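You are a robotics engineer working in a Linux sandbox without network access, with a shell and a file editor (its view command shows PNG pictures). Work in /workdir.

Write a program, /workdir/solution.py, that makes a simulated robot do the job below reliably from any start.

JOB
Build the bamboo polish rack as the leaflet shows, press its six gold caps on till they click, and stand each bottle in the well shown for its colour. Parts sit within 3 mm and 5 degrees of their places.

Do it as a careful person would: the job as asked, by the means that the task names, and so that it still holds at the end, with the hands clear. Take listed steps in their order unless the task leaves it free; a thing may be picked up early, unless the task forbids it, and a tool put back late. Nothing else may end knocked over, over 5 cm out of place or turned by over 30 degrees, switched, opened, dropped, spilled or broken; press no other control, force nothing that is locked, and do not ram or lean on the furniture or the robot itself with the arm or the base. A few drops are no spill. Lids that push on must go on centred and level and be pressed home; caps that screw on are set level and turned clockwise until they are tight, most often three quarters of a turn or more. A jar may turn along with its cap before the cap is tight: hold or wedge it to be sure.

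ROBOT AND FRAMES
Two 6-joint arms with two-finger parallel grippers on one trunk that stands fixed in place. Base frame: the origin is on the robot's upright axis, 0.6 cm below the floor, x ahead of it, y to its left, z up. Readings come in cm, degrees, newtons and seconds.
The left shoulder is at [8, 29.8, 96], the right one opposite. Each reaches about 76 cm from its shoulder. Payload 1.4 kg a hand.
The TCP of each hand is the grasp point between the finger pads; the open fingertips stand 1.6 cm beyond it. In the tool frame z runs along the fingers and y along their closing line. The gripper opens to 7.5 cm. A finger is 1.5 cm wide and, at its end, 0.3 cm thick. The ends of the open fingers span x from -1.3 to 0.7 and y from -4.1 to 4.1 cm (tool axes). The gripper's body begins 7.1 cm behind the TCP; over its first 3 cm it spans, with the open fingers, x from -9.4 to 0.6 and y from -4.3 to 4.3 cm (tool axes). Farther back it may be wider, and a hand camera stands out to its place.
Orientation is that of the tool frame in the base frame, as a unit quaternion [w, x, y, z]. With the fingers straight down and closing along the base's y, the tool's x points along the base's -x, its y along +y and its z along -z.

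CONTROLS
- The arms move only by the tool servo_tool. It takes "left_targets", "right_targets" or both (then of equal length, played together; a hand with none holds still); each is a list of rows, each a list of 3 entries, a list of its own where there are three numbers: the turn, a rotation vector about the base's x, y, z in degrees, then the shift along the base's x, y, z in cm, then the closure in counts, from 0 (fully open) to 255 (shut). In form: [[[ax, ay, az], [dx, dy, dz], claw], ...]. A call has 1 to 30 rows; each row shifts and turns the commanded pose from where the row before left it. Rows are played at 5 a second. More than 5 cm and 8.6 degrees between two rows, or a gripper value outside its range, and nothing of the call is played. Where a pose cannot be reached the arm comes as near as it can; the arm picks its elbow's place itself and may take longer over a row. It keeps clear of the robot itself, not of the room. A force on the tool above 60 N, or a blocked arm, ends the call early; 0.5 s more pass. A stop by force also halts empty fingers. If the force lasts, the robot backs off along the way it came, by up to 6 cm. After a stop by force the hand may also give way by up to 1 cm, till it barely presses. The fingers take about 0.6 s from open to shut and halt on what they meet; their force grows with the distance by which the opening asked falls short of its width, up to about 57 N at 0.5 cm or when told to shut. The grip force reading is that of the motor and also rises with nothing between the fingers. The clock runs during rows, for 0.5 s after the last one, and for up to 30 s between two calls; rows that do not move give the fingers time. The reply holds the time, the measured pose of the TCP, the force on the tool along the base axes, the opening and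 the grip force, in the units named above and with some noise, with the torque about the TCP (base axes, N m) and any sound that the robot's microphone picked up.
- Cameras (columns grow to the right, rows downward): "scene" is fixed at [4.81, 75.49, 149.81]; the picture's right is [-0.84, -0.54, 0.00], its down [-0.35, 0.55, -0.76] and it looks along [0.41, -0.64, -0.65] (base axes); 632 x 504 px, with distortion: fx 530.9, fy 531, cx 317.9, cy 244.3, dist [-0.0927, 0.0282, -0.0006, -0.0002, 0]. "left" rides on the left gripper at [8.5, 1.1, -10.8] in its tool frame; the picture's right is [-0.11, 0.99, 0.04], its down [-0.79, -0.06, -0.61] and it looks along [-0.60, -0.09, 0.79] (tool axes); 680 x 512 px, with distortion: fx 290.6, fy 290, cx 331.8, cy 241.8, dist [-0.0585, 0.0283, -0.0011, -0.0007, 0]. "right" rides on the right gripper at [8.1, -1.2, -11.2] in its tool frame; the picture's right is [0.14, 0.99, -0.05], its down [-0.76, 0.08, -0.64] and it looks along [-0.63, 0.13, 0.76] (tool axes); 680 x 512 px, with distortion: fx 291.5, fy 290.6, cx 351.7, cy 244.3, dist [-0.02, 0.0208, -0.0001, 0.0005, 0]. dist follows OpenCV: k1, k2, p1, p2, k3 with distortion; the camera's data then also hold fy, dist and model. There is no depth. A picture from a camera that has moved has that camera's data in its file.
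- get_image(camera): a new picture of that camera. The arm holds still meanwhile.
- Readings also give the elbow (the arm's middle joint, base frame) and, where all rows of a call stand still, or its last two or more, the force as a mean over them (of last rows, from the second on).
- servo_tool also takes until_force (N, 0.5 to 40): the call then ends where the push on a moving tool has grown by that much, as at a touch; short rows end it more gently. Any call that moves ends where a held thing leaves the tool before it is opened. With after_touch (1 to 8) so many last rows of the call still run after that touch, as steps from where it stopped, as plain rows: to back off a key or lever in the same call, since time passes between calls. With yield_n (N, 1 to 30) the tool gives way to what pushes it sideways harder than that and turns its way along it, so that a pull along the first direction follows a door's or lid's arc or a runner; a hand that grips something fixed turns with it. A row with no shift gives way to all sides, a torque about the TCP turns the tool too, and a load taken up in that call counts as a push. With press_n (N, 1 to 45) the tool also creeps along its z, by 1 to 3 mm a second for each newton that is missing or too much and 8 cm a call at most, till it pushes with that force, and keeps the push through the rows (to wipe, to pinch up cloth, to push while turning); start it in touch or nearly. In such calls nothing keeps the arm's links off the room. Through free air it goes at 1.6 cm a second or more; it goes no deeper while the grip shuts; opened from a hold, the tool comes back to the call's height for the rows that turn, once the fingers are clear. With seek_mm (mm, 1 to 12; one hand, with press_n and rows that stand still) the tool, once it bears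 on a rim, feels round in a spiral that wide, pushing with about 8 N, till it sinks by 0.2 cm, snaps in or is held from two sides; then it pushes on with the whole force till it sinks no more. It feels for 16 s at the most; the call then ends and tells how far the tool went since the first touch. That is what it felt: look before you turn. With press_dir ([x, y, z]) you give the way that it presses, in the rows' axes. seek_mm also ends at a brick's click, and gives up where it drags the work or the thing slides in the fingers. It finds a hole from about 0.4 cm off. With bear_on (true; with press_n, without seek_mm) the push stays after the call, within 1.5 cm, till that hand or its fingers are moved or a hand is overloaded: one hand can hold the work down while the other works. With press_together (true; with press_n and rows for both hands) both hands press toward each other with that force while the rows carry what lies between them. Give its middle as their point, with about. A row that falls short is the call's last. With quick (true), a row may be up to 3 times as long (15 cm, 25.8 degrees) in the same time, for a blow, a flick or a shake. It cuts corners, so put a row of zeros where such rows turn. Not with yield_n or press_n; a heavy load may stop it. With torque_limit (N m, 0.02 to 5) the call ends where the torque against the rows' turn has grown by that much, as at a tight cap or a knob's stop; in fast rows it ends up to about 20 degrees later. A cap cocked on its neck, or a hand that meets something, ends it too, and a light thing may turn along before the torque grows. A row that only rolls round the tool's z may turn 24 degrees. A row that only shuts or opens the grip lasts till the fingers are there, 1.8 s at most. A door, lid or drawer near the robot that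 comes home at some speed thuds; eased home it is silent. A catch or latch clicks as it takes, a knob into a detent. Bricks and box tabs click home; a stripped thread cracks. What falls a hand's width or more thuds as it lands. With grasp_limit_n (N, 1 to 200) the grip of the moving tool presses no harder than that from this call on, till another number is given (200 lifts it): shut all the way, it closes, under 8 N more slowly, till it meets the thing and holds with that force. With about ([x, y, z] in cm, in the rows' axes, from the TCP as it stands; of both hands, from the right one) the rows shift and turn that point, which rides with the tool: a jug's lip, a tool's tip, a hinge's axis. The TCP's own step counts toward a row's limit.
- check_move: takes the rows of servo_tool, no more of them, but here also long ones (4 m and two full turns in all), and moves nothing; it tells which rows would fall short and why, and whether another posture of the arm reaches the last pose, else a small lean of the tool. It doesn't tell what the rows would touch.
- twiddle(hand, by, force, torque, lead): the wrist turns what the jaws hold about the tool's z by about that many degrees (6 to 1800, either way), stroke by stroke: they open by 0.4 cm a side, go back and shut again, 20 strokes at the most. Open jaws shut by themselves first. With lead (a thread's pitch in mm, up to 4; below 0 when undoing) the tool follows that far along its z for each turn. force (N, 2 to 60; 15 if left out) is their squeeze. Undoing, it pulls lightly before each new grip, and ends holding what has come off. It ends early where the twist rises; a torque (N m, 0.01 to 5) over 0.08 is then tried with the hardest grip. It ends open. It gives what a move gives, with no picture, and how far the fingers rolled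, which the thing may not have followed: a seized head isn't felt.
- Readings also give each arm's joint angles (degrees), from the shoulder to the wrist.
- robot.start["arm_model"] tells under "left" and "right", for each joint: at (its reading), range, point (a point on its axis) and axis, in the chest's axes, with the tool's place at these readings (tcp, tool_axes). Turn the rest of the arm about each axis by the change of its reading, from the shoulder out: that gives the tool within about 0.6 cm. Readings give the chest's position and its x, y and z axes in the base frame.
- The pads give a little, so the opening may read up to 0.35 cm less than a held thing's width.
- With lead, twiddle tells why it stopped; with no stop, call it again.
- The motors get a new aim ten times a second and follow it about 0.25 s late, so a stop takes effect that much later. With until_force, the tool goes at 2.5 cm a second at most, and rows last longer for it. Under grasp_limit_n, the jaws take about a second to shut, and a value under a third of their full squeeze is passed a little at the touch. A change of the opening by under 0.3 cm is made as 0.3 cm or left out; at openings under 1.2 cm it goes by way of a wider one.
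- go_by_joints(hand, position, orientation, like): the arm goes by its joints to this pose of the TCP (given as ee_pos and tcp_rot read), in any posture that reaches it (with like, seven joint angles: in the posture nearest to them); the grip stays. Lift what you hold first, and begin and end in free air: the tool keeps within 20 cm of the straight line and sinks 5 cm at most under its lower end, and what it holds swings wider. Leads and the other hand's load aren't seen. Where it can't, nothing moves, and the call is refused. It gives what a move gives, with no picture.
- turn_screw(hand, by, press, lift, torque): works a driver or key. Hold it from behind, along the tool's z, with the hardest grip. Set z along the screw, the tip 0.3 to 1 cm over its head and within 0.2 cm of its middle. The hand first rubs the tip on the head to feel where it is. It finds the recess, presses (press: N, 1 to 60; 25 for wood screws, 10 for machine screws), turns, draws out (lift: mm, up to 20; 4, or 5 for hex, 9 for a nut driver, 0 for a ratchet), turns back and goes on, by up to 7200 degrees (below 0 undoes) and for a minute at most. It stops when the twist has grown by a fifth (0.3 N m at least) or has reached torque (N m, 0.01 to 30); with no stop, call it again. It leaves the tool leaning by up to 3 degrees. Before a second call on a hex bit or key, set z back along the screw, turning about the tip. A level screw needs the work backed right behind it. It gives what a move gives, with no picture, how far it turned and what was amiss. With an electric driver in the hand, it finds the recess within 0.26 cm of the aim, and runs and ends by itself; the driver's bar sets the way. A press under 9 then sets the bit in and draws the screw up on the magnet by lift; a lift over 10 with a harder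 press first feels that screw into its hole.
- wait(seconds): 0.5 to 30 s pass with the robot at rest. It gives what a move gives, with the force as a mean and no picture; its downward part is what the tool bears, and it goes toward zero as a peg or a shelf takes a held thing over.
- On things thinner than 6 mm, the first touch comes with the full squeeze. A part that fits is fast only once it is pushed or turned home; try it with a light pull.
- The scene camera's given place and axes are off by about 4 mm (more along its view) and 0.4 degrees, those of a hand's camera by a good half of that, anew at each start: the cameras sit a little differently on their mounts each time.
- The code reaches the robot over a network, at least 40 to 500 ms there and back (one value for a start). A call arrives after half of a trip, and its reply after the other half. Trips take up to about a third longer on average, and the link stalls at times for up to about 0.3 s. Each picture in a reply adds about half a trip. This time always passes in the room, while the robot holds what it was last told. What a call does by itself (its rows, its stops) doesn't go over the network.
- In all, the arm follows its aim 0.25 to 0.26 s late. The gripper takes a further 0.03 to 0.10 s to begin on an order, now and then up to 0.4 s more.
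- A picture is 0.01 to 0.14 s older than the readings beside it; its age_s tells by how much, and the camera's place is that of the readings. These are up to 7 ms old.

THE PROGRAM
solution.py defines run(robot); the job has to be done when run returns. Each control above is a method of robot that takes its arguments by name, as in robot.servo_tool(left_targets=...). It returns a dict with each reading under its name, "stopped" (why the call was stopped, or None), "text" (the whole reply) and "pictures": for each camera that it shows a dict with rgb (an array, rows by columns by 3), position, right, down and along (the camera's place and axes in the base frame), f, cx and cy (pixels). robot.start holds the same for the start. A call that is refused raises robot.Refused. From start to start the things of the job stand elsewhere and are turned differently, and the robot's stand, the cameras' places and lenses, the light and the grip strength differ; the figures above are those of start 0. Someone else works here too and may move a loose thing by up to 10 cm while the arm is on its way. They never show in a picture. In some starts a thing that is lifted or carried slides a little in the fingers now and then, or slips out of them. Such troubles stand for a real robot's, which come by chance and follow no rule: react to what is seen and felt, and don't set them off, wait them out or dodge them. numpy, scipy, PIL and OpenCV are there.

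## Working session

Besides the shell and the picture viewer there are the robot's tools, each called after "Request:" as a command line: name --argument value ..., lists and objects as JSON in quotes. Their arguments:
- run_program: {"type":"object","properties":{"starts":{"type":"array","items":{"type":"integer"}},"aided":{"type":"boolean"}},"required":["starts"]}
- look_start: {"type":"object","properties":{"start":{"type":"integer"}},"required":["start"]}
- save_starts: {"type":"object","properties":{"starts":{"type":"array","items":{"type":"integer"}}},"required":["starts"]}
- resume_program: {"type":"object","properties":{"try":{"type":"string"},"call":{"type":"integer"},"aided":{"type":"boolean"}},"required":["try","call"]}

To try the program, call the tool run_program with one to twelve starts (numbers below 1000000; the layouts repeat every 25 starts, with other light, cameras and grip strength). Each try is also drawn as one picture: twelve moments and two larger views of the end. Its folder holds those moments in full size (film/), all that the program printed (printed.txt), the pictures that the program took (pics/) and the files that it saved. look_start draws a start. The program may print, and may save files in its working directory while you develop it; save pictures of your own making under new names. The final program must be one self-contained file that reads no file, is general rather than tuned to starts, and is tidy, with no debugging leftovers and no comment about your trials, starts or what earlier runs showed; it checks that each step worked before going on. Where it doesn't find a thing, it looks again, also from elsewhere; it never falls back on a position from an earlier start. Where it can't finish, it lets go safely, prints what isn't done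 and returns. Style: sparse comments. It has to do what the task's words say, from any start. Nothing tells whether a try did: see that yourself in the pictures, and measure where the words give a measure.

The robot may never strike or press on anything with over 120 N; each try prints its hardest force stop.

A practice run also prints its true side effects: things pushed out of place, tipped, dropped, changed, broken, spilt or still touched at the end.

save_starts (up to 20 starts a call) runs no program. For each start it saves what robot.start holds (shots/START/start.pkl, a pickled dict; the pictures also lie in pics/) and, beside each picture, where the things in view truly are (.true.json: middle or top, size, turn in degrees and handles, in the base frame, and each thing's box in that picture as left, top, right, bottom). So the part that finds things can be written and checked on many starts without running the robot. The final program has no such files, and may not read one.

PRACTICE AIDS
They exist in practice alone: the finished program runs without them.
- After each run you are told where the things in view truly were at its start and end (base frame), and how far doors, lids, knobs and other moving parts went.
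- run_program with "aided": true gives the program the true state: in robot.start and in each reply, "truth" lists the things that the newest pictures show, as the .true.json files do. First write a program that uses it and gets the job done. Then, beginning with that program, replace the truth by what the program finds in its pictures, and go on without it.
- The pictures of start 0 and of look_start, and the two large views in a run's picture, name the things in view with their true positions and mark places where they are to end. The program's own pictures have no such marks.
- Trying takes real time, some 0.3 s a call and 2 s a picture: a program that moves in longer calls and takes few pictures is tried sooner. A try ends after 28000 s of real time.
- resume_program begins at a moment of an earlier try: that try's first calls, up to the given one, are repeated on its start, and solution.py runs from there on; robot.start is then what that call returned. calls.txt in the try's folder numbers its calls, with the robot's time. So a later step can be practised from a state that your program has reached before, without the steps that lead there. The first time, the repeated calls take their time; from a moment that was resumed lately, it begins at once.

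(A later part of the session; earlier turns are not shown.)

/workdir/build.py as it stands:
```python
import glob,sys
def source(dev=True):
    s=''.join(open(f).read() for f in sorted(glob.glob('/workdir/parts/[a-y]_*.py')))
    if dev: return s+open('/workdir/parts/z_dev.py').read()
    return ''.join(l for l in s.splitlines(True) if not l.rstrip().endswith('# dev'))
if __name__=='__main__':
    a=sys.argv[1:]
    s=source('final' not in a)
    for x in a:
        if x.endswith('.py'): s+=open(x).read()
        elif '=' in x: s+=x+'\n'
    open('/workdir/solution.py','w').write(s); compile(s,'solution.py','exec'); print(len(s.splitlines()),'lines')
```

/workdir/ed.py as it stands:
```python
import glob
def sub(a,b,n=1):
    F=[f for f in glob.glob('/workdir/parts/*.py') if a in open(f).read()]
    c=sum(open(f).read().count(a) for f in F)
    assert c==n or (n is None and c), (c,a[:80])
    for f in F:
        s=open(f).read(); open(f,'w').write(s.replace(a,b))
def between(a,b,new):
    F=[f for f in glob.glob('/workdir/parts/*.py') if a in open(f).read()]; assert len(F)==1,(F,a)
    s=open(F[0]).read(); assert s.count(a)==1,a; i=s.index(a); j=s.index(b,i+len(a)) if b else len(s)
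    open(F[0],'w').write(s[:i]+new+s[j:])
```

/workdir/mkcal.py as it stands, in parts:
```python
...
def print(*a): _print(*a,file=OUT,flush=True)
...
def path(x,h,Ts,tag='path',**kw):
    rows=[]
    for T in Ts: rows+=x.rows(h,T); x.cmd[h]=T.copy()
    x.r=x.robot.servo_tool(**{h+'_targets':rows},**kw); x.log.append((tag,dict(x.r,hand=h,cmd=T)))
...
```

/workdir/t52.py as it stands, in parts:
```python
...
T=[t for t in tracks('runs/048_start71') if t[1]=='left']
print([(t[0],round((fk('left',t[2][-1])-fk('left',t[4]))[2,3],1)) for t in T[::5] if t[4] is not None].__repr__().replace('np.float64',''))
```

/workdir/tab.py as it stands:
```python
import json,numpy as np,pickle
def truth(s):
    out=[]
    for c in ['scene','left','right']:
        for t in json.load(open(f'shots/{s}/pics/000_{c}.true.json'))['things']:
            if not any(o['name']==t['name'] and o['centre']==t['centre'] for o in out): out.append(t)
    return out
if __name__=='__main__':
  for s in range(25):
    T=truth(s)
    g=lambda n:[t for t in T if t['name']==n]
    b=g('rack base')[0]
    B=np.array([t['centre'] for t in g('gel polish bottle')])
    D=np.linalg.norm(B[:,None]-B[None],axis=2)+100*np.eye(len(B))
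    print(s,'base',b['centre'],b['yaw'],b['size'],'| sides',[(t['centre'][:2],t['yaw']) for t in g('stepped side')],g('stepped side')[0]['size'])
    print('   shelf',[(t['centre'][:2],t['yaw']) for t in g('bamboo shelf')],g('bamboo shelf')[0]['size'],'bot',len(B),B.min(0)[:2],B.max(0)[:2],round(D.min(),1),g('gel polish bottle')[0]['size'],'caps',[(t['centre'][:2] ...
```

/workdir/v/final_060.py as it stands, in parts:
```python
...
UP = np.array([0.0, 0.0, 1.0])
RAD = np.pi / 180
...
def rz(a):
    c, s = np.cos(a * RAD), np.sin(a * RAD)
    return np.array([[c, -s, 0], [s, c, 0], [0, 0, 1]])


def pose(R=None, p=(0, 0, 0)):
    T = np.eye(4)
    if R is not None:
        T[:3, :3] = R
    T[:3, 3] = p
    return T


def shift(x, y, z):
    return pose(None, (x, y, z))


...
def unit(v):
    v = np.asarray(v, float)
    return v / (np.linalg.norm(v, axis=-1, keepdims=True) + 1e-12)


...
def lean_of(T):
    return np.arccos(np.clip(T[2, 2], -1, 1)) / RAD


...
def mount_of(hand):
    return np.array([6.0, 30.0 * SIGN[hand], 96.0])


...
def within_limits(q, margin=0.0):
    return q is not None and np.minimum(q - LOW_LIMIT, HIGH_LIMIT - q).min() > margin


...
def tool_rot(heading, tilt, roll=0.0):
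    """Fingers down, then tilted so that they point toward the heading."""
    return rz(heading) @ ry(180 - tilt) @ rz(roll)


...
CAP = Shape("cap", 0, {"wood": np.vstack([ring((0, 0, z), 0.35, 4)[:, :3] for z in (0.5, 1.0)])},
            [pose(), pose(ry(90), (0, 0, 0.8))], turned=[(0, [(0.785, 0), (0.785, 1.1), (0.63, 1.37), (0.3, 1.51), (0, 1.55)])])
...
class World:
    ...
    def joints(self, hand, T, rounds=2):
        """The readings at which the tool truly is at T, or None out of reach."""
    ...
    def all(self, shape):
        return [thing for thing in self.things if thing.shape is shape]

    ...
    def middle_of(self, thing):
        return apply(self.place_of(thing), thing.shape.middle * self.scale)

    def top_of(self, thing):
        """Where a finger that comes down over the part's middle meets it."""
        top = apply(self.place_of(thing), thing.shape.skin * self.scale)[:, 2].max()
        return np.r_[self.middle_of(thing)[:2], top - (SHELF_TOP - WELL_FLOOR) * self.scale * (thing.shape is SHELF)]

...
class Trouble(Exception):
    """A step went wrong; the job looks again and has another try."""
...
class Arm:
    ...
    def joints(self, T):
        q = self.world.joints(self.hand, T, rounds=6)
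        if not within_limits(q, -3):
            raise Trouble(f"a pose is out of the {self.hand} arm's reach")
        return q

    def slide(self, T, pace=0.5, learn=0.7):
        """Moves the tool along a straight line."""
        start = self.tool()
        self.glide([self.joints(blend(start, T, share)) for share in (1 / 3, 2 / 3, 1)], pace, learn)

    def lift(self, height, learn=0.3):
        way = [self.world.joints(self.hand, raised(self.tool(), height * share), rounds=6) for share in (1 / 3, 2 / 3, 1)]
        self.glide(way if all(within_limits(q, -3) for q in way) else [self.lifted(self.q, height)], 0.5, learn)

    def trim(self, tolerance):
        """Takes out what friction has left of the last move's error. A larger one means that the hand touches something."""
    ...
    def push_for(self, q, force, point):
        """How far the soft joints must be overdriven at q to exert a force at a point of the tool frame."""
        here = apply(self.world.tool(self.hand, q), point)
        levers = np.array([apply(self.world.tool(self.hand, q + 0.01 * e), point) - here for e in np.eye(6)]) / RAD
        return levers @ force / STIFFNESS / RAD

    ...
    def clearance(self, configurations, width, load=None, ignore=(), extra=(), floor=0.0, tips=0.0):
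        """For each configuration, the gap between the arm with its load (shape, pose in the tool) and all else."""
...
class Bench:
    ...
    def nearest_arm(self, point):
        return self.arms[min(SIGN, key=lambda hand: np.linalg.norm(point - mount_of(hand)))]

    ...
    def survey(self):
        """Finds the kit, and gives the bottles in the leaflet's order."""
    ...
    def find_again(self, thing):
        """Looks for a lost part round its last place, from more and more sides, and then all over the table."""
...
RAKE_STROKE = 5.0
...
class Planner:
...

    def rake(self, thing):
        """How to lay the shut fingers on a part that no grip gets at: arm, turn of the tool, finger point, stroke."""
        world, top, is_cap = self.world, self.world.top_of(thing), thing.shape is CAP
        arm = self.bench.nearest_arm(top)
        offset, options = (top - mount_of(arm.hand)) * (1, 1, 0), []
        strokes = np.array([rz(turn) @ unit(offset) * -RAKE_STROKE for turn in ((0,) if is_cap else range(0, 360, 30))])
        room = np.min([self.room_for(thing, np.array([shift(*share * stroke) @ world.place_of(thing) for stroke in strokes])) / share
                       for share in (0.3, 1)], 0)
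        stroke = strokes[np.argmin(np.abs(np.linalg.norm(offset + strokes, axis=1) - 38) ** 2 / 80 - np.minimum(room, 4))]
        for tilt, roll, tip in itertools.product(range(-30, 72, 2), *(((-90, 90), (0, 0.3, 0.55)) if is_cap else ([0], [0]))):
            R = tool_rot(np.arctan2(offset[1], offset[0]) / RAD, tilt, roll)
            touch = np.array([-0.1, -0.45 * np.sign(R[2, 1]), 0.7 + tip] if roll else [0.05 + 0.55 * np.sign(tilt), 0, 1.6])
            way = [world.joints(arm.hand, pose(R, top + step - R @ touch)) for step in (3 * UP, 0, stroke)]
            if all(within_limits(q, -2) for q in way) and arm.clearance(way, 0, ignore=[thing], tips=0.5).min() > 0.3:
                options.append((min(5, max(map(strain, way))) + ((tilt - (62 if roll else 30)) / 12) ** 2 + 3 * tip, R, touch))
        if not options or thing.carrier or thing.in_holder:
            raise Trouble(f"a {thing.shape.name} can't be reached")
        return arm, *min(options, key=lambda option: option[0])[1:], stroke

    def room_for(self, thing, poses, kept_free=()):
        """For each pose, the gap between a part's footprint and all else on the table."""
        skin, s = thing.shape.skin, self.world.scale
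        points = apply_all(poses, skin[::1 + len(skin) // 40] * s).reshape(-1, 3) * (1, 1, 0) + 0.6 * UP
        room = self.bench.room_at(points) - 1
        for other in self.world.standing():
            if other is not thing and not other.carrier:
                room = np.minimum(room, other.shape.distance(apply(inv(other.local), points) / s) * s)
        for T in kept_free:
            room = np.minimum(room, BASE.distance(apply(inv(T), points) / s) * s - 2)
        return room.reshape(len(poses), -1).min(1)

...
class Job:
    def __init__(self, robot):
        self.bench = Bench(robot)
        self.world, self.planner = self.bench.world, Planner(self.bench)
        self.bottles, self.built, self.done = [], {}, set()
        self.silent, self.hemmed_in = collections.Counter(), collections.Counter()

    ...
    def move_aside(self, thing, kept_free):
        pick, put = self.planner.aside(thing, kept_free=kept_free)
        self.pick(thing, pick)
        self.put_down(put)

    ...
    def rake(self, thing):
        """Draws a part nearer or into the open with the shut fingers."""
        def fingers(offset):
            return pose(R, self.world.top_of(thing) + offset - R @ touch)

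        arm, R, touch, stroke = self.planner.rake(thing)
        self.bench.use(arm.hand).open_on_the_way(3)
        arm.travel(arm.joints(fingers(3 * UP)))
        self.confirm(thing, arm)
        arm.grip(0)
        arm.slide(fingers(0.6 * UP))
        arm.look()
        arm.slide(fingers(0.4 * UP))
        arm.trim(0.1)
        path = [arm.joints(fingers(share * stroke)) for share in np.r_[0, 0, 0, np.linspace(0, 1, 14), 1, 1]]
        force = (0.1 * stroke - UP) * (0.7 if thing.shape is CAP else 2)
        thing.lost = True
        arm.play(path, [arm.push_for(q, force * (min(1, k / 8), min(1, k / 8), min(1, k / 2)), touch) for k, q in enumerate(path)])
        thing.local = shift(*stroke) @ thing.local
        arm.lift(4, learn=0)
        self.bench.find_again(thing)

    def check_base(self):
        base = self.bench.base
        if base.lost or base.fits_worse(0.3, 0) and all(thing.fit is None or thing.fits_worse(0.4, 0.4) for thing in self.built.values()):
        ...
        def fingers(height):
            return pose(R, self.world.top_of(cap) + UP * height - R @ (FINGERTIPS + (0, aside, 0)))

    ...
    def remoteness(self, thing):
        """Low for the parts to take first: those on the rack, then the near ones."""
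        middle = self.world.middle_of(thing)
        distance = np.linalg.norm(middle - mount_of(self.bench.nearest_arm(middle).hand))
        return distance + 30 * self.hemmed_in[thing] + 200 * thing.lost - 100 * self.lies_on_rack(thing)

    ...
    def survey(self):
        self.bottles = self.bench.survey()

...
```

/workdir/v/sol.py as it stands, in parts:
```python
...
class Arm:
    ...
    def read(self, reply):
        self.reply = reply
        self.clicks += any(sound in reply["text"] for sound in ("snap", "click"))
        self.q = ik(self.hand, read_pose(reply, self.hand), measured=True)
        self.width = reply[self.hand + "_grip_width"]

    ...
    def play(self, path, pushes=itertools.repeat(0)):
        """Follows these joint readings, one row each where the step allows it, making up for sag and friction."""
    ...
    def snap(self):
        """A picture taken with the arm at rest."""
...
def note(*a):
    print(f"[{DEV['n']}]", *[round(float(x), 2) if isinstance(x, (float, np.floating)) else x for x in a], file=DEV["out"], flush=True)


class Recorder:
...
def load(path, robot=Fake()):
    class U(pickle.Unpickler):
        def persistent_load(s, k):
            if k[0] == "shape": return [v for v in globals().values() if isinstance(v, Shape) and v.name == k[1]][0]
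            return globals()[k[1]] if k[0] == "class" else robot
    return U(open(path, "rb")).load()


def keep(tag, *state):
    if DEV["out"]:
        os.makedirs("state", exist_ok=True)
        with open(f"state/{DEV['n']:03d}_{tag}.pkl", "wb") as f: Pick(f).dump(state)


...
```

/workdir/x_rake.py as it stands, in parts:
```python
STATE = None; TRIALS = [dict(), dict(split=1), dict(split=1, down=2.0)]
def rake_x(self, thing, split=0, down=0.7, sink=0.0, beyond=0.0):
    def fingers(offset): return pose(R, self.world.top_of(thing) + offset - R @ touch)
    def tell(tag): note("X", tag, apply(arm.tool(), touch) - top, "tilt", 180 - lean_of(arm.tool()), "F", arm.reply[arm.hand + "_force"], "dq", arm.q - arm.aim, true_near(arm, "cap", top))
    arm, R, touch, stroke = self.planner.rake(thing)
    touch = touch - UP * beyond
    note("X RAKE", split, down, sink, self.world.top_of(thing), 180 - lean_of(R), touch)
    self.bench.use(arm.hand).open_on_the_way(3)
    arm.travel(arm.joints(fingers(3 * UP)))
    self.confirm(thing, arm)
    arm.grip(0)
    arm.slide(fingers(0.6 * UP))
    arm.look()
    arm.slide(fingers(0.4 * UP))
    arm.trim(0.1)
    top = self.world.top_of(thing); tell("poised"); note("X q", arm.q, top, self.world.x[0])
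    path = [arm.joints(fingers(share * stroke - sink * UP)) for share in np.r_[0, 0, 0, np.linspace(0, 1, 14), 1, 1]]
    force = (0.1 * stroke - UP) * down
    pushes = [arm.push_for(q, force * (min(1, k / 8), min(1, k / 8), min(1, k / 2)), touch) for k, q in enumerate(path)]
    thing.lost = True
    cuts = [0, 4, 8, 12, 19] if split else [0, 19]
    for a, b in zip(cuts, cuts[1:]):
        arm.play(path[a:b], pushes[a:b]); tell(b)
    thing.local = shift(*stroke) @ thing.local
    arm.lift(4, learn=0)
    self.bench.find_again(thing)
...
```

Request:
run_program --starts '[163,153]' --aided true

```text
start 163: the program ran to its end; ended at 169 s after 120 calls; force stops 0; side effects: none; picture: runs/061_start163/film.png
truly, at the start (base frame, cm): rack base middle [47.2, 4.9, 75.0], turned -79.0 degrees; stepped side middle [54.1, 32.9, 79.5], turned 173.0 degrees; stepped side middle [59.1, 32.3, 79.5], turned 173.0 degrees; bamboo shelf middle [35.7, -25.0, 74.7], turned -82.0 degrees; gel polish bottle middle [28.1, 13.3, 77.6], turned -146.0 degrees; gel polish bottle middle [37.5, 42.4, 77.6], turned -39.0 degrees; gel polish bottle middle [27.6, 20.6, 77.6], turned 162.0 degrees; bamboo shelf middle [43.1, -24.0, 74.7], turned -80.0 degrees; gel polish bottle middle [32.9, 15.5, 77.6], turned -76.0 degrees; gel polish bottle middle [32.6, 32.5, 77.6], turned -115.0 degrees; gel polish bottle middle [46.0, 39.8, 77.6], turned 93.0 degrees; bamboo shelf middle [50.5, -23.2, 74.7], turned -81.0 degrees; gel polish bottle middle [29.8, 41.2, 77.6], turned -137.0 degrees; gel polish bottle middle [29.6, 25.8, 77.6], turned -154.0 degrees; gel polish bottle middle [40.7, 22.2, 77.6], turned -74.0 degrees; locking cap middle [59.1, -9.0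, 74.9], turned -82.0 degrees
truly, at the end (base frame, cm): rack base middle [47.2, 4.9, 75.0], turned -79.0 degrees; stepped side middle [54.1, 32.9, 79.5], turned 173.0 degrees; stepped side middle [59.1, 32.3, 79.5], turned 173.0 degrees; bamboo shelf middle [35.7, -25.0, 74.7], turned -82.0 degrees; gel polish bottle middle [28.1, 13.3, 77.6], turned -146.0 degrees; gel polish bottle middle [37.5, 42.4, 77.6], turned -39.0 degrees; gel polish bottle middle [27.6, 20.6, 77.6], turned 162.0 degrees; bamboo shelf middle [43.1, -24.0, 74.7], turned -80.0 degrees; gel polish bottle middle [32.9, 15.5, 77.6], turned -76.0 degrees; gel polish bottle middle [32.6, 32.5, 77.6], turned -115.0 degrees; gel polish bottle middle [46.0, 39.8, 77.6], turned 93.0 degrees; bamboo shelf middle [50.5, -23.2, 74.7], turned -81.0 degrees; gel polish bottle middle [29.6, 25.8, 77.6], turned -154.0 degrees; gel polish bottle middle [40.7, 22.2, 77.6], turned -74.0 degrees; locking cap middle [59.1, -9.0, 74.9], turned -82.0 degrees; locking cap middle [50.6, -36.6, 74.9], turned -151.0 degrees

start 153: the program ran to its end; ended at 222 s after 137 calls; force stops 0; side effects: none; picture: runs/061_start153/film.png
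truly, at the start (base frame, cm): rack base middle [49.2, 2.7, 75.9], turned -91.0 degrees; stepped side middle [54.9, 29.1, 80.2], turned -176.0 degrees; stepped side middle [59.7, 30.7, 80.2], turned 5.0 degrees; bamboo shelf middle [39.4, -29.7, 75.6], turned -84.0 degrees; gel polish bottle middle [39.3, 42.6, 78.4], turned -72.0 degrees; gel polish bottle middle [26.2, 37.2, 78.4], turned 141.0 degrees; gel polish bottle middle [32.4, 22.6, 78.4], turned 63.0 degrees; bamboo shelf middle [45.8, -24.8, 75.6], turned -76.0 degrees; gel polish bottle middle [39.5, 37.7, 78.4], turned -15.0 degrees; gel polish bottle middle [33.0, 9.6, 78.4], turned -87.0 degrees; gel polish bottle middle [37.9, 32.4, 78.4], turned -76.0 degrees; bamboo shelf middle [55.2, -25.1, 75.6], turned -73.0 degrees; gel polish bottle middle [50.9, 41.7, 78.4], turned -125.0 degrees; gel polish bottle middle [37.2, 11.8, 78.4], turned -110.0 degrees; gel polish bottle middle [41.3, 20.0, 78.4], turned 111.0 degrees; locking cap middle [65.4, -38.6, 75.8], turned 39.0 degrees
truly, at the end (base frame, cm): rack base middle [49.2, 2.7, 75.9], turned -91.0 degrees; stepped side middle [54.9, 29.1, 80.2], turned -176.0 degrees; stepped side middle [59.7, 30.7, 80.2], turned 5.0 degrees; bamboo shelf middle [39.4, -29.7, 75.6], turned -84.0 degrees; gel polish bottle middle [39.3, 42.6, 78.4], turned -72.0 degrees; gel polish bottle middle [26.2, 37.2, 78.4], turned 141.0 degrees; bamboo shelf middle [45.8, -24.8, 75.6], turned -76.0 degrees; gel polish bottle middle [39.5, 37.7, 78.4], turned -15.0 degrees; bamboo shelf middle [55.2, -25.1, 75.6], turned -73.0 degrees; gel polish bottle middle [50.9, 41.7, 78.4], turned -125.0 degrees; gel polish bottle middle [37.2, 11.8, 78.4], turned -110.0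 degrees; gel polish bottle middle [41.3, 20.0, 78.4], turned 111.0 degrees; locking cap middle [65.4, -38.6, 75.8], turned 39.0 degrees; locking cap middle [38.1, -11.2, 75.8], turned -48.0 degrees; locking cap middle [57.0, -40.5, 75.8], turned 89.0 degrees; locking cap middle [69.8, -32.3, 75.8], turned -12.0 degrees
```

```bash
cd /workdir && for r in runs/061_*; do echo $r; ls $r/state | grep step; grep -E "\] X|Error|Trouble" $r/out.txt | sed -E 's/np.float64//g; s/ +/ /g; s/\[ /[/g' | cut -c1-170; done
```

```text
runs/061_start153
065_step.pkl
[65] X RAKE 0 0.7 0.0 [78.25 -26.12 1.45] 60.0 [-0.1 -0.45 0.7 ]
[72] X poised [0.08 0.05 0.34] tilt 60.22 F [-3.5, 0.5, 1.7] dq [0.01 0.36 -0.41 -0.16 -0.12 -0.1 ] [([65.4, -38.6, 75.8], 0)]
[72] X q [0.25 78.07 52.83 -15.13 0.08 87.14] [78.24 -26.13 1.45] 74.9
[73] X 19 [-4.66 -0.31 0.15] tilt 60.56 F [2.1, 0.2, -0.4] dq [0.06 0.4 -0.8 -0.18 0.35 0.05] [([65.4, -38.6, 75.8], 0)]
[86] X RAKE 1 0.7 0.0 [74.57 -26.25 1.46] 62.0 [-0.1 -0.45 0.7 ]
[95] X poised [-0.1 -0.12 0.17] tilt 61.87 F [-0.5, -0.2, 0.2] dq [-0.06 0.11 0.29 -0.28 0.14 0.07] [([65.4, -38.6, 75.8], 0)]
[95] X q [-0.09 69.21 74.97 -30.06 0.25 87.34] [74.57 -26.26 1.46] 75.04
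[96] X 4 [0.02 0.02 -0.04] tilt 61.8 F [-0.1, -0.2, 0.5] dq [0.05 0.04 -0.24 0.4 0.14 -0.2 ] [([65.4, -38.6, 75.8], 0)]
[97] X 8 [-1.43 -0.2 0.16] tilt 62.17 F [0.7, -0.1, 0.6] dq [-0.11 -0.05 -0.22 0.09 -0.04 -0.14] [([65.4, -38.6, 75.8], 0)]
[98] X 12 [-2.88 -0.2 0.23] tilt 62.39 F [3.3, 0.0, -0.7] dq [-0.04 0.01 -0.36 -0.05 -0.03 -0.17] [([65.4, -38.6, 75.8], 0)]
[99] X 19 [-5.45 -0.31 -1.07] tilt 60.24 F [2.0, 0.3, -1.1] dq [0.02 0.58 0.03 1.16 0.19 -0.12] [([65.4, -38.6, 75.8], 0)]
[112] X RAKE 1 2.0 0.0 [71.8 -26.27 1.47] 62.0 [-0.1 -0.45 0.7 ]
[120] X poised [0.07 -0.04 0.37] tilt 62.27 F [0.1, -0.4, -1.6] dq [0.02 0.2 -0.05 -0.43 0.21 0.14] [([65.4, -38.6, 75.8], 0)]
[120] X q [-0.14 64.7 85.54 -36.56 0.19 87.32] [71.8 -26.28 1.47] 74.95
[121] X 4 [-0.12 0.05 -0.05] tilt 61.35 F [-1.4, -0.1, 1.1] dq [0.06 -0.28 0.05 0.88 0.07 -0. ] [([65.4, -38.6, 75.8], 0)]
[122] X 8 [-1.67 -0.04 0.01] tilt 61.84 F [3.5, 0.2, 1.3] dq [-0.03 -0.23 0.32 0.08 -0.26 -0.08] [([65.4, -38.6, 75.8], 0)]
[123] X 12 [-3.22 -0.06 0.08] tilt 61.95 F [2.7, 0.7, 1.9] dq [0.08 -0.33 0.47 -0.08 -0.09 -0.07] [([65.4, -38.6, 75.8], 0)]
[124] X 19 [-5.2 -0.27 0.12] tilt 62.07 F [2.5, 0.9, 1.4] dq [-0.08 -0.4 0.69 -0.34 -0.32 -0.07] [([65.4, -38.6, 75.8], 0)]
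runs/061_start163
066_step.pkl
[66] X RAKE 0 0.7 0.0 [80.65 -30.51 1.51] 70.0 [-0.1 0.45 1. ]
[74] X poised [0.01 0.01 0.25] tilt 70.23 F [2.1, -0.5, -0.8] dq [0.05 0.47 -0.43 -0.28 0.14 -0.01] [([59.1, -9.0, 74.9], 0)]
[74] X q [3.62 96.42 26.27 -11.58 2.61 -88.96] [80.63 -30.52 1.51] 74.03
[75] X 19 [-5.38 -0.19 -0.8 ] tilt 68.5 F [2.8, 0.3, -0.9] dq [-0.25 -0.05 0.54 1.02 -0.33 0.67] [([59.1, -9.0, 74.9], 0)]
[82] X RAKE 1 0.7 0.0 [80.41 -30.55 1.48] 70.0 [-0.1 0.45 0.7 ]
[91] X poised [0.17 -0.03 0.84] tilt 69.93 F [-1.2, -0.6, 0.5] dq [0.1 0.02 -1.23 1.26 0.47 -0.14] [([59.1, -9.0, 74.9], 0)]
[91] X q [3.94 95.4 27.1 -11.08 3.1 -88.96] [80.2 -30.48 1.48] 74.18
[92] X 4 [0.01 0.01 0.07] tilt 69.71 F [-3.0, 0.0, 1.7] dq [0.08 -0.08 -0.33 0.7 0.28 0.19] [([59.1, -9.0, 74.9], 0)]
[93] X 8 [-1.9 -0.05 -0.56] tilt 69.12 F [-7.8, -0.7, 4.0] dq [0.02 -0.41 1.39 -0.09 0.21 0.41] [([59.1, -9.0, 74.9], 0)]
[94] X 12 [-3.55 -0.17 -0.59] tilt 68.76 F [4.5, -0.2, -0.7] dq [-0.15 -0.64 1.6 0.3 -0.09 0.75] [([59.1, -9.0, 74.9], 0)]
[95] X 19 [-5.49 -0.15 -0.66] tilt 68.69 F [3.1, -0.2, -1.0] dq [-0.14 -0.4 1.16 0.56 -0.01 1.02] [([59.1, -9.0, 74.9], 0)]
[102] X RAKE 1 2.0 0.0 [80.48 -30.57 1.46] 70.0 [-0.1 0.45 0.7 ]
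[108] X poised [-0.02 0.04 0.34] tilt 69.91 F [-1.7, 0.2, 1.5] dq [0.07 0.08 -0.1 0.12 0.14 -0.16] [([59.1, -9.0, 74.9], 0)]
[108] X q [3.91 96.54 25.86 -10.93 2.78 -88.97] [80.44 -30.58 1.44] 74.27
[109] X 4 [0.01 -0.02 0.03] tilt 70.42 F [1.9, -0.2, 1.8] dq [0.01 0.11 0.1 -0.63 0.13 0.1 ] [([59.1, -9.0, 74.9], 0)]
[110] X 8 [-1.53 -0.22 0.25] tilt 70.34 F [-9.5, 0.0, 5.4] dq [-0.28 -0.65 1.1 -0.8 -0.43 -0.01] [([59.1, -9.0, 74.9], 0)]
[111] X 12 [-3.42 -0.19 -0.53] tilt 69.22 F [5.7, 0.5, 0.2] dq [-0.19 -0.29 1.06 0.02 -0.1 1.07] [([59.1, -9.0, 74.9], 0)]
[112] X 19 [-5.42 -0.25 -0.68] tilt 69.09 F [3.2, -0.7, 0.8] dq [-0.23 -0.14 0.91 0.16 -0.01 1.85] [([59.1, -9.0, 74.9], 0)]
```

```bash
cd /workdir; python3 - <<'E'
s=open('x_rake.py').read()
s=s.replace("cuts = [0, 4, 8, 12, 19] if split else [0, 19]","cuts = [[0, 19], [0, 4, 8, 12, 19], [0, 4, 5, 6, 7, 8, 9, 10, 19]][split]")
s=s.replace("arm.play(path[a:b], pushes[a:b]); tell(b)","arm.play(path[a:b], pushes[a:b]); tell(b)\n        if split == 2: STRIP.append(cv2.resize(arm.snap().rgb[190:290, 290:400, ::-1], None, fx=1.7, fy=1.7, interpolation=cv2.INTER_CUBIC))\n    if split == 2: cv2.imwrite('strip.png', (255 * (np.vstack([np.hstack(STRIP[i:i + 8]) for i in range(0, len(STRIP), 8)]) / 255) ** 0.5).astype(np.uint8))")
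s=s.replace("def rake_x","STRIP = []\ndef rake_x",1)
s=s.replace("STATE = None; TRIALS = [dict(), dict(split=1), dict(split=1, down=2.0)]","STATE = '061_start163/state/066_step.pkl'\nTRIALS = [dict(split=2), dict(split=2, down=2.0)]")
open('x_rake.py','w').write(s)
E
python3 build.py x_rake.py; grep -n "LOW_LIMIT =\|LOW_LIMIT,.*=\|ELBOW_BEND.*=\|HIGH_LIMIT =" parts/a_math.py
```

```text
2619 lines
137:UPPER_ARM, FOREARM, WRIST, HAND, HAND_OFFSET, ELBOW_BEND = 26.4, 25.23, 7.39, 16.66, 4.42, 13.76
138:LOW_LIMIT = np.array([-100, -40, 22, -86, -85, -115.0])
139:HIGH_LIMIT = np.array([100, 110, 165, 86, 85, 115.0])
```

Request:
resume_program --try "061_start163" --call 66 --aided true

```text
start 163: the program ran to its end; ended at 152 s after 63 calls; force stops 0; side effects: none; picture: runs/062_start163/film.png
truly, at the start (base frame, cm): rack base middle [47.2, 4.9, 75.0], turned -79.0 degrees; stepped side middle [54.1, 32.9, 79.5], turned 173.0 degrees; stepped side middle [59.1, 32.3, 79.5], turned 173.0 degrees; bamboo shelf middle [35.7, -25.0, 74.7], turned -82.0 degrees; gel polish bottle middle [28.1, 13.3, 77.6], turned -146.0 degrees; gel polish bottle middle [37.5, 42.4, 77.6], turned -39.0 degrees; gel polish bottle middle [27.6, 20.6, 77.6], turned 162.0 degrees; bamboo shelf middle [43.1, -24.0, 74.7], turned -80.0 degrees; gel polish bottle middle [32.9, 15.5, 77.6], turned -76.0 degrees; gel polish bottle middle [32.6, 32.5, 77.6], turned -115.0 degrees; gel polish bottle middle [46.0, 39.8, 77.6], turned 93.0 degrees; bamboo shelf middle [50.5, -23.2, 74.7], turned -81.0 degrees; gel polish bottle middle [29.8, 41.2, 77.6], turned -137.0 degrees; gel polish bottle middle [29.6, 25.8, 77.6], turned -154.0 degrees; gel polish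 bottle middle [40.7, 22.2, 77.6], turned -74.0 degrees; locking cap middle [59.1, -9.0, 74.9], turned -82.0 degrees
truly, at the end (base frame, cm): rack base middle [47.2, 4.9, 75.0], turned -79.0 degrees; stepped side middle [54.1, 32.9, 79.5], turned 173.0 degrees; stepped side middle [59.1, 32.3, 79.5], turned 173.0 degrees; bamboo shelf middle [35.7, -25.0, 74.7], turned -82.0 degrees; gel polish bottle middle [28.1, 13.3, 77.6], turned -146.0 degrees; gel polish bottle middle [37.5, 42.4, 77.6], turned -39.0 degrees; gel polish bottle middle [27.6, 20.6, 77.6], turned 162.0 degrees; bamboo shelf middle [43.1, -24.0, 74.7], turned -80.0 degrees; gel polish bottle middle [32.9, 15.5, 77.6], turned -76.0 degrees; gel polish bottle middle [32.6, 32.5, 77.6], turned -115.0 degrees; gel polish bottle middle [46.0, 39.8, 77.6], turned 93.0 degrees; bamboo shelf middle [50.5, -23.2, 74.7], turned -81.0 degrees; gel polish bottle middle [29.6, 25.8, 77.6], turned -154.0 degrees; gel polish bottle middle [40.7, 22.2, 77.6], turned -74.0 degrees; locking cap middle [59.1, -9.0, 74.9], turned -82.0 degrees; locking cap middle [50.6, -36.6, 74.9], turned -151.0 degrees
```

```bash
cd /workdir && r=$(ls -d runs/062_*); cp $r/strip.png v/m.png; grep -E "\] X|Error|Trouble" $r/out.txt | sed -E 's/np.float64//g; s/ +/ /g; s/\[ /[/g; s/ dq.*//' | cut -c1-90
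```

```text
[66] X RAKE 2 0.7 0.0 [80.65 -30.51 1.51] 70.0 [-0.1 0.45 1. ]
[74] X poised [-0. -0. 0.28] tilt 69.94 F [-2.6, -0.3, 0.5]
[74] X q [3.68 96.15 26.47 -11.21 2.59 -88.87] [80.62 -30.52 1.51] 74.07
[75] X 4 [0.05 0.02 -0.07] tilt 69.49 F [-0.1, 1.0, 1.3]
[77] X 5 [-0.37 0.02 0.06] tilt 69.72 F [4.6, 0.9, -0.3]
[79] X 6 [-0.87 -0.05 0.02] tilt 69.66 F [-9.5, -0.9, 4.7]
[81] X 7 [-1.22 -0.13 0.16] tilt 70.13 F [4.6, -0.1, -0.5]
[83] X 8 [-1.59 -0.17 -0.1 ] tilt 69.8 F [8.6, 2.1, -3.6]
[86] X 9 [-2.23 -0.12 -0.72] tilt 68.83 F [-8.9, -1.1, 3.3]
[88] X 10 [-2.54 -0.06 -0.61] tilt 68.9 F [10.8, 1.6, -4.6]
[91] X 19 [-5.3 -0.21 -0.75] tilt 68.85 F [2.9, 0.4, -1.2]
[99] X RAKE 2 2.0 0.0 [80.54 -30.53 1.51] 70.0 [-0.1 0.45 0.7 ]
[106] X poised [0.02 -0.07 0.23] tilt 69.64 F [6.4, 1.0, -3.8]
[106] X q [3.85 97.46 23.47 -9.35 2.57 -88.78] [80.53 -30.51 1.52] 74.16
[107] X 4 [-0.07 0.05 -0.06] tilt 69.78 F [2.5, -0.1, -0.1]
[109] X 5 [-0.43 -0.01 0.03] tilt 70.08 F [4.5, 0.0, 0.3]
[111] X 6 [-0.8 -0.08 0.06] tilt 70.44 F [6.2, 0.2, -0.1]
[113] X 7 [-1.23 -0.1 0.14] tilt 70.49 F [9.5, 0.1, -2.7]
[115] X 8 [-1.54 -0.16 0.15] tilt 70.38 F [3.9, -0.2, -0.1]
[117] X 9 [-1.99 -0.14 -0.05] tilt 70.16 F [3.9, -0.3, 0.3]
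[119] X 10 [-2.64 -0.21 -0.62] tilt 69.13 F [3.4, 0.3, 0.5]
[121] X 19 [-5.42 -0.25 -0.87] tilt 68.73 F [2.2, -0.2, 0.1]
```

View /workdir/v/m.png

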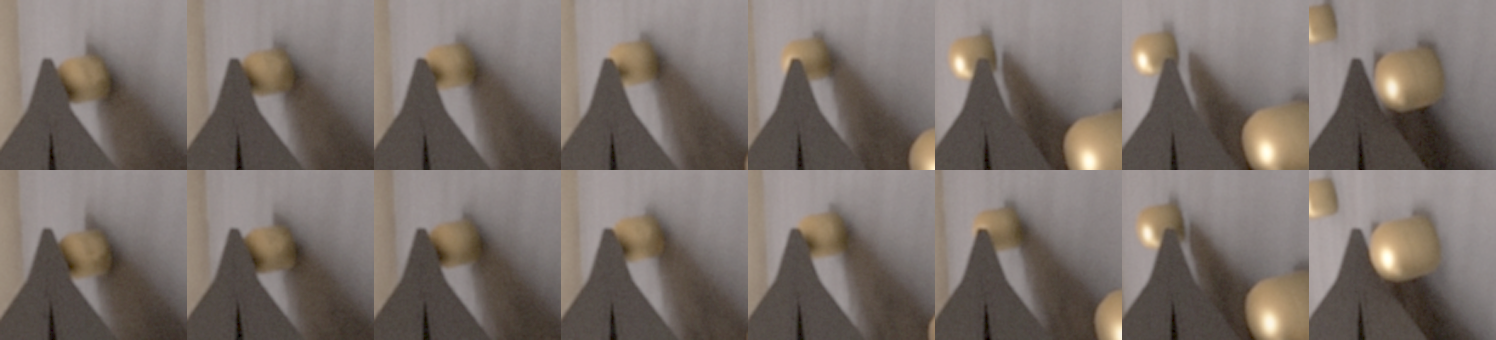

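```bash
cd /workdir && cat > e1.py <<'E'
from ed import *
between('''    def rake(self, thing):
        """How to lay''','''    def room_for(''','''    def drags(self, thing, offset):
        """Ways to draw a part along by its top: cost, turn of the tool, tool point over the part, stroke, force."""
        strokes = np.array([rz(turn) @ unit(offset) * -RAKE_STROKE for turn in ((0,) if thing.shape is CAP else range(0, 360, 30))])
        room = np.min([self.room_for(thing, np.array([shift(*share * stroke) @ thing.local for stroke in strokes])) / share
                       for share in (0.3, 1)], 0)
        stroke = strokes[np.argmin(np.abs(np.linalg.norm(offset + strokes, axis=1) - 38) ** 2 / 80 - np.minimum(room, 4))]
        rolls, tips, force = ((-90, 90), (0, 0.3, 0.55), 0.7) if thing.shape is CAP else ([0], [0], 2)
        for tilt, roll, tip in itertools.product(range(-30, 72, 2), rolls, tips):
            R = tool_rot(np.arctan2(offset[1], offset[0]) / RAD, tilt, roll)
            touch = np.array([-0.1, -0.45 * np.sign(R[2, 1]), 0.7 + tip] if roll else [0.05 + 0.55 * np.sign(tilt), 0, 1.6])
            yield ((tilt - (54 if roll else 30)) / 12) ** 2 + 3 * tip, R, touch, stroke, force

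    def shoves(self, cap, offset):
        """Ways to push a cap along with the side of the fingers, which slant so that it comes nearer."""
        for tilt, side, slant, tip in itertools.product(range(58, 72, 2), (-1, 1), range(0, 41, 5), (0, 0.3, 0.5)):
            R = tool_rot(np.arctan2(offset[1], offset[0]) / RAD + side * slant, tilt, side * 90)
            stroke = RAKE_STROKE * rz(side * (16 - 12 * tip)) @ R[:, 0]
            if self.room_for(cap, np.array([shift(*share * stroke) @ cap.local for share in (0.4, 0.7, 1)])).min() > 0.3:
                yield stroke @ unit(offset) + 3 * tip - 10, R, np.array([1.8, 0, 0.55 + tip]), stroke, 0

    def rake(self, thing, sidelong):
        """How to move a part that no grip gets at with the shut fingers."""
        world, top = self.world, self.world.top_of(thing)
        arm = self.bench.nearest_arm(top)
        offset, options = (top - mount_of(arm.hand)) * (1, 1, 0), []
        for cost, R, touch, stroke, force in [*self.drags(thing, offset), *(self.shoves(thing, offset) if sidelong else ())]:
            way = [world.joints(arm.hand, pose(R, top + step - R @ touch)) for step in (3 * UP, 0, stroke / 2, stroke)]
            if all(within_limits(q, -2) for q in way) and arm.clearance(way, 0, ignore=[thing], tips=0.5).min() > (0.3 if force else 0):
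                options.append((cost + min(5, max(map(strain, way))), R, touch, stroke, force))
        if not options or thing.carrier or thing.in_holder:
            raise Trouble(f"a {thing.shape.name} can't be reached")
        return arm, *min(options, key=lambda option: option[0])[1:]

''')
sub('''        """Draws a part nearer or into the open with the shut fingers."""''','''        """Draws a part nearer or into the open with the shut fingers. A cap that stays behind is next tried the other way."""''')
sub('''        arm, R, touch, stroke = self.planner.rake(thing)
        note("RAKE", thing.shape.name, self.world.top_of(thing), 180 - lean_of(R), touch)  # dev
''','''        before = self.world.middle_of(thing)
        arm, R, touch, stroke, force = self.planner.rake(thing, thing in self.slippery)
        note("RAKE", thing.shape.name, self.world.top_of(thing), 180 - lean_of(R), touch, stroke)  # dev
''')
sub('''        arm.slide(fingers(0.4 * UP))
        arm.trim(0.1)
        path''','''        arm.slide(fingers(0.4 * UP if force else 0))
        arm.trim(0.1)
        path''')
sub('''        force = (0.1 * stroke - UP) * (0.7 if thing.shape is CAP else 2)
''','''        push = (0.1 * stroke - UP) * force
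''')
sub("arm.push_for(q, force * (min(1, k / 8)","arm.push_for(q, push * (min(1, k / 8)")
sub('''        arm.lift(4, learn=0)
        self.bench.find_again(thing)
''','''        arm.lift(4, learn=0)
        self.bench.find_again(thing)
        if thing.shape is CAP and np.linalg.norm(self.world.middle_of(thing) - before) < 1:
            self.slippery ^= {thing}
''')
sub("self.bottles, self.built, self.done = [], {}, set()","self.bottles, self.built, self.done, self.slippery = [], {}, set(), set()")
E
python3 e1.py
cat > x_rake.py <<'E'
STATE = None; SIDELONG = 0
def run(robot):
    try:
        if STATE:
            robot = Recorder(robot, int(os.path.basename(STATE).split('_')[0])); job = load('/workdir/runs/' + STATE, robot)[0]
        else:
            robot = Recorder(robot); job = Job(robot); job.survey(); keep("step", job)
        caps = sorted(job.world.all(CAP), key=job.remoteness); cap = caps[-1]; job.slippery = {cap} if SIDELONG else set()
        for other in caps[:-1]:
            if np.linalg.norm(job.world.middle_of(other) - job.world.middle_of(cap)) < 16:
                job.move_aside(other, [shift(*(job.world.middle_of(cap)[:2] - (8, 0)), 0) @ pose(rz(90))])
        keep("step", job)
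        for k in range(6):
            note("X dist", job.remoteness(cap), lean_of(cap.local))
            if job.remoteness(cap) < 72: break
            job.rake(cap)
    except Exception: note(traceback.format_exc()); print('CRASH')
E
cat > t75.py <<'E'
from lib import *
for f in ('061_start163/state/066_step.pkl','061_start153/state/065_step.pkl'):
    job=load('runs/'+f)[0]; w=job.world; caps=sorted(w.all(CAP),key=job.remoteness); cap=caps[-1]
    print([c.local[:2,3] for c in caps])
    for c in caps[:-1]: c.lost=True
    T=cap.local
    for dx in (0.3,0,-0.7,-2,-4):
        cap.local=shift(dx,0,0)@T
        for s in (0,1):
            try: arm,R,touch,stroke,force=job.planner.rake(cap,s); print(dx,s,round(180-lean_of(R)),touch,stroke,force,end=' | ')
            except Trouble as e: print(dx,s,e,end=' | ')
        print()
E
python3 t75.py
```

```text
[array([ 31.9 , -10.42]), array([ 50.62, -36.54]), array([59.14, -9.05]), array([ 65.36, -17.11]), array([ 72.8 , -32.82]), array([ 80.65, -30.51])]
0.3 0 68 [-0.1   0.45  1.25] [-5.    0.03 -0.  ] 0.7 | 0.3 1 70 [1.8  0.   1.05] [-0.83  4.93 -0.  ] 0 | 
0 0 68 [-0.1   0.45  1.  ] [-5.    0.03 -0.  ] 0.7 | 0 1 70 [1.8  0.   1.05] [-0.83  4.93 -0.  ] 0 | 
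-0.7 0 66 [-0.1   0.45  0.7 ] [-5.    0.03 -0.  ] 0.7 | -0.7 1 68 [1.8  0.   0.55] [-1.34  4.82 -0.  ] 0 | 
-2 0 62 [-0.1   0.45  0.7 ] [-5.    0.04 -0.  ] 0.7 | -2 1 68 [1.8  0.   0.55] [-1.34  4.82 -0.  ] 0 | 
-4 0 58 [-0.1   0.45  0.7 ] [-5.    0.04 -0.  ] 0.7 | -4 1 68 [1.8  0.   0.55] [-2.22 -4.48 -0.  ] 0 | 
[array([ 38.06, -10.98]), array([ 56.87, -40.44]), array([ 65.44, -38.58]), array([ 69.83, -32.3 ]), array([ 72.19, -21.19]), array([ 78.25, -26.12])]
0.3 0 58 [-0.1  -0.45  0.7 ] [-4.99 -0.27 -0.  ] 0.7 | 0.3 1 68 [1.8  0.   0.55] [-2.43  4.37 -0.  ] 0 | 
0 0 56 [-0.1  -0.45  0.7 ] [-4.99 -0.27 -0.  ] 0.7 | 0 1 68 [1.8  0.   0.55] [-2.43  4.37 -0.  ] 0 | 
-0.7 0 54 [-0.1  -0.45  0.7 ] [-4.99 -0.27 -0.  ] 0.7 | -0.7 1 68 [1.8  0.   0.55] [-2.8   4.14 -0.  ] 0 | 
-2 0 54 [-0.1  -0.45  0.7 ] [-4.99 -0.28 -0.  ] 0.7 | -2 1 68 [1.8  0.   0.55] [-3.16  3.88 -0.  ] 0 | 
-4 0 54 [-0.1  -0.45  0.7 ] [-4.99 -0.28 -0.  ] 0.7 | -4 1 68 [1.8  0.   0.55] [-3.49  3.58 -0.  ] 0 | 
```

```bash
cd /workdir && ls && cat x_rake.py && diff <(cat v/parts_bak9/h_plan.py) parts/h_plan.py; diff v/parts_bak9/j_job.py parts/j_job.py
```

```text
build.py
cc.py
e1.py
ed.py
ev.py
fl
lg
lib.py
lint.py
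log.sh
mkcal.py
mont.py
o3.py
off.py
ov.py
parts
pics
runs
shots
solution.py
src
start0
t1.py
t10.py
t11.py
t12.py
t13.py
t14.py
t15.py
t16.py
t17.py
t18.py
t19.py
t2.py
t20.py
t21.py
t22.py
t23.py
t24.py
t25.py
t26.py
t27.py
t28.py
t29.py
t3.py
t30.py
t31.py
t32.py
t33.py
t34.py
t35.py
t36.py
t37.py
t38.py
t39.py
t4.py
t40.py
t41.py
t42.py
t43.py
t44.py
t45.py
t5.py
t50.py
t51.py
t52.py
t53.py
t54.py
t55.py
t56.py
t57.py
t58.py
t59.py
t6.py
t60.py
t61.py
t62.py
t63.py
t64.py
t65.py
t66.py
t67.py
t68.py
t7.py
t70.py
t71.py
t72.py
t73.py
t74.py
t75.py
t8.py
t9.py
tab.py
tl
v
x_cal.py
x_deaf.py
x_drop.py
x_job.py
x_press.py
x_rake.py
x_survey.py
STATE = None; SIDELONG = 0
def run(robot):
    try:
        if STATE:
            robot = Recorder(robot, int(os.path.basename(STATE).split('_')[0])); job = load('/workdir/runs/' + STATE, robot)[0]
        else:
            robot = Recorder(robot); job = Job(robot); job.survey(); keep("step", job)
        caps = sorted(job.world.all(CAP), key=job.remoteness); cap = caps[-1]; job.slippery = {cap} if SIDELONG else set()
        for other in caps[:-1]:
            if np.linalg.norm(job.world.middle_of(other) - job.world.middle_of(cap)) < 16:
                job.move_aside(other, [shift(*(job.world.middle_of(cap)[:2] - (8, 0)), 0) @ pose(rz(90))])
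        keep("step", job)
        for k in range(6):
            note("X dist", job.remoteness(cap), lean_of(cap.local))
            if job.remoteness(cap) < 72: break
            job.rake(cap)
    except Exception: note(traceback.format_exc()); print('CRASH')
180,186c180,183
<     def rake(self, thing):
<         """How to lay the shut fingers on a part that no grip gets at: arm, turn of the tool, finger point, stroke."""
<         world, top, is_cap = self.world, self.world.top_of(thing), thing.shape is CAP
<         arm = self.bench.nearest_arm(top)
<         offset, options = (top - mount_of(arm.hand)) * (1, 1, 0), []
<         strokes = np.array([rz(turn) @ unit(offset) * -RAKE_STROKE for turn in ((0,) if is_cap else range(0, 360, 30))])
<         room = np.min([self.room_for(thing, np.array([shift(*share * stroke) @ world.place_of(thing) for stroke in strokes])) / share
---
>     def drags(self, thing, offset):
>         """Ways to draw a part along by its top: cost, turn of the tool, tool point over the part, stroke, force."""
>         strokes = np.array([rz(turn) @ unit(offset) * -RAKE_STROKE for turn in ((0,) if thing.shape is CAP else range(0, 360, 30))])
>         room = np.min([self.room_for(thing, np.array([shift(*share * stroke) @ thing.local for stroke in strokes])) / share
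189c186,187
<         for tilt, roll, tip in itertools.product(range(-30, 72, 2), *(((-90, 90), (0, 0.3, 0.55)) if is_cap else ([0], [0]))):
---
>         rolls, tips, force = ((-90, 90), (0, 0.3, 0.55), 0.7) if thing.shape is CAP else ([0], [0], 2)
>         for tilt, roll, tip in itertools.product(range(-30, 72, 2), rolls, tips):
192,194c190,208
<             way = [world.joints(arm.hand, pose(R, top + step - R @ touch)) for step in (3 * UP, 0, stroke)]
<             if all(within_limits(q, -2) for q in way) and arm.clearance(way, 0, ignore=[thing], tips=0.5).min() > 0.3:
<                 options.append((min(5, max(map(strain, way))) + ((tilt - (62 if roll else 30)) / 12) ** 2 + 3 * tip, R, touch))
---
>             yield ((tilt - (54 if roll else 30)) / 12) ** 2 + 3 * tip, R, touch, stroke, force
> 
>     def shoves(self, cap, offset):
>         """Ways to push a cap along with the side of the fingers, which slant so that it comes nearer."""
>         for tilt, side, slant, tip in itertools.product(range(58, 72, 2), (-1, 1), range(0, 41, 5), (0, 0.3, 0.5)):
>             R = tool_rot(np.arctan2(offset[1], offset[0]) / RAD + side * slant, tilt, side * 90)
>             stroke = RAKE_STROKE * rz(side * (16 - 12 * tip)) @ R[:, 0]
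>             if self.room_for(cap, np.array([shift(*share * stroke) @ cap.local for share in (0.4, 0.7, 1)])).min() > 0.3:
>                 yield stroke @ unit(offset) + 3 * tip - 10, R, np.array([1.8, 0, 0.55 + tip]), stroke, 0
> 
>     def rake(self, thing, sidelong):
>         """How to move a part that no grip gets at with the shut fingers."""
>         world, top = self.world, self.world.top_of(thing)
>         arm = self.bench.nearest_arm(top)
>         offset, options = (top - mount_of(arm.hand)) * (1, 1, 0), []
>         for cost, R, touch, stroke, force in [*self.drags(thing, offset), *(self.shoves(thing, offset) if sidelong else ())]:
>             way = [world.joints(arm.hand, pose(R, top + step - R @ touch)) for step in (3 * UP, 0, stroke / 2, stroke)]
>             if all(within_limits(q, -2) for q in way) and arm.clearance(way, 0, ignore=[thing], tips=0.5).min() > (0.3 if force else 0):
>                 options.append((cost + min(5, max(map(strain, way))), R, touch, stroke, force))
197c211
<         return arm, *min(options, key=lambda option: option[0])[1:], stroke
---
>         return arm, *min(options, key=lambda option: option[0])[1:]
28c28
<         self.bottles, self.built, self.done = [], {}, set()
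---
>         self.bottles, self.built, self.done, self.slippery = [], {}, set(), set()
197c197
<         """Draws a part nearer or into the open with the shut fingers."""
---
>         """Draws a part nearer or into the open with the shut fingers. A cap that stays behind is next tried the other way."""
201,202c201,203
<         arm, R, touch, stroke = self.planner.rake(thing)
<         note("RAKE", thing.shape.name, self.world.top_of(thing), 180 - lean_of(R), touch)  # dev
---
>         before = self.world.middle_of(thing)
>         arm, R, touch, stroke, force = self.planner.rake(thing, thing in self.slippery)
>         note("RAKE", thing.shape.name, self.world.top_of(thing), 180 - lean_of(R), touch, stroke)  # dev
209c210
<         arm.slide(fingers(0.4 * UP))
---
>         arm.slide(fingers(0.4 * UP if force else 0))
212c213
<         force = (0.1 * stroke - UP) * (0.7 if thing.shape is CAP else 2)
---
>         push = (0.1 * stroke - UP) * force
214c215
<         arm.play(path, [arm.push_for(q, force * (min(1, k / 8), min(1, k / 8), min(1, k / 2)), touch) for k, q in enumerate(path)])
---
>         arm.play(path, [arm.push_for(q, push * (min(1, k / 8), min(1, k / 8), min(1, k / 2)), touch) for k, q in enumerate(path)])
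217a219,220
>         if thing.shape is CAP and np.linalg.norm(self.world.middle_of(thing) - before) < 1:
>             self.slippery ^= {thing}
409a413
>                 self.done.add((action,))
```

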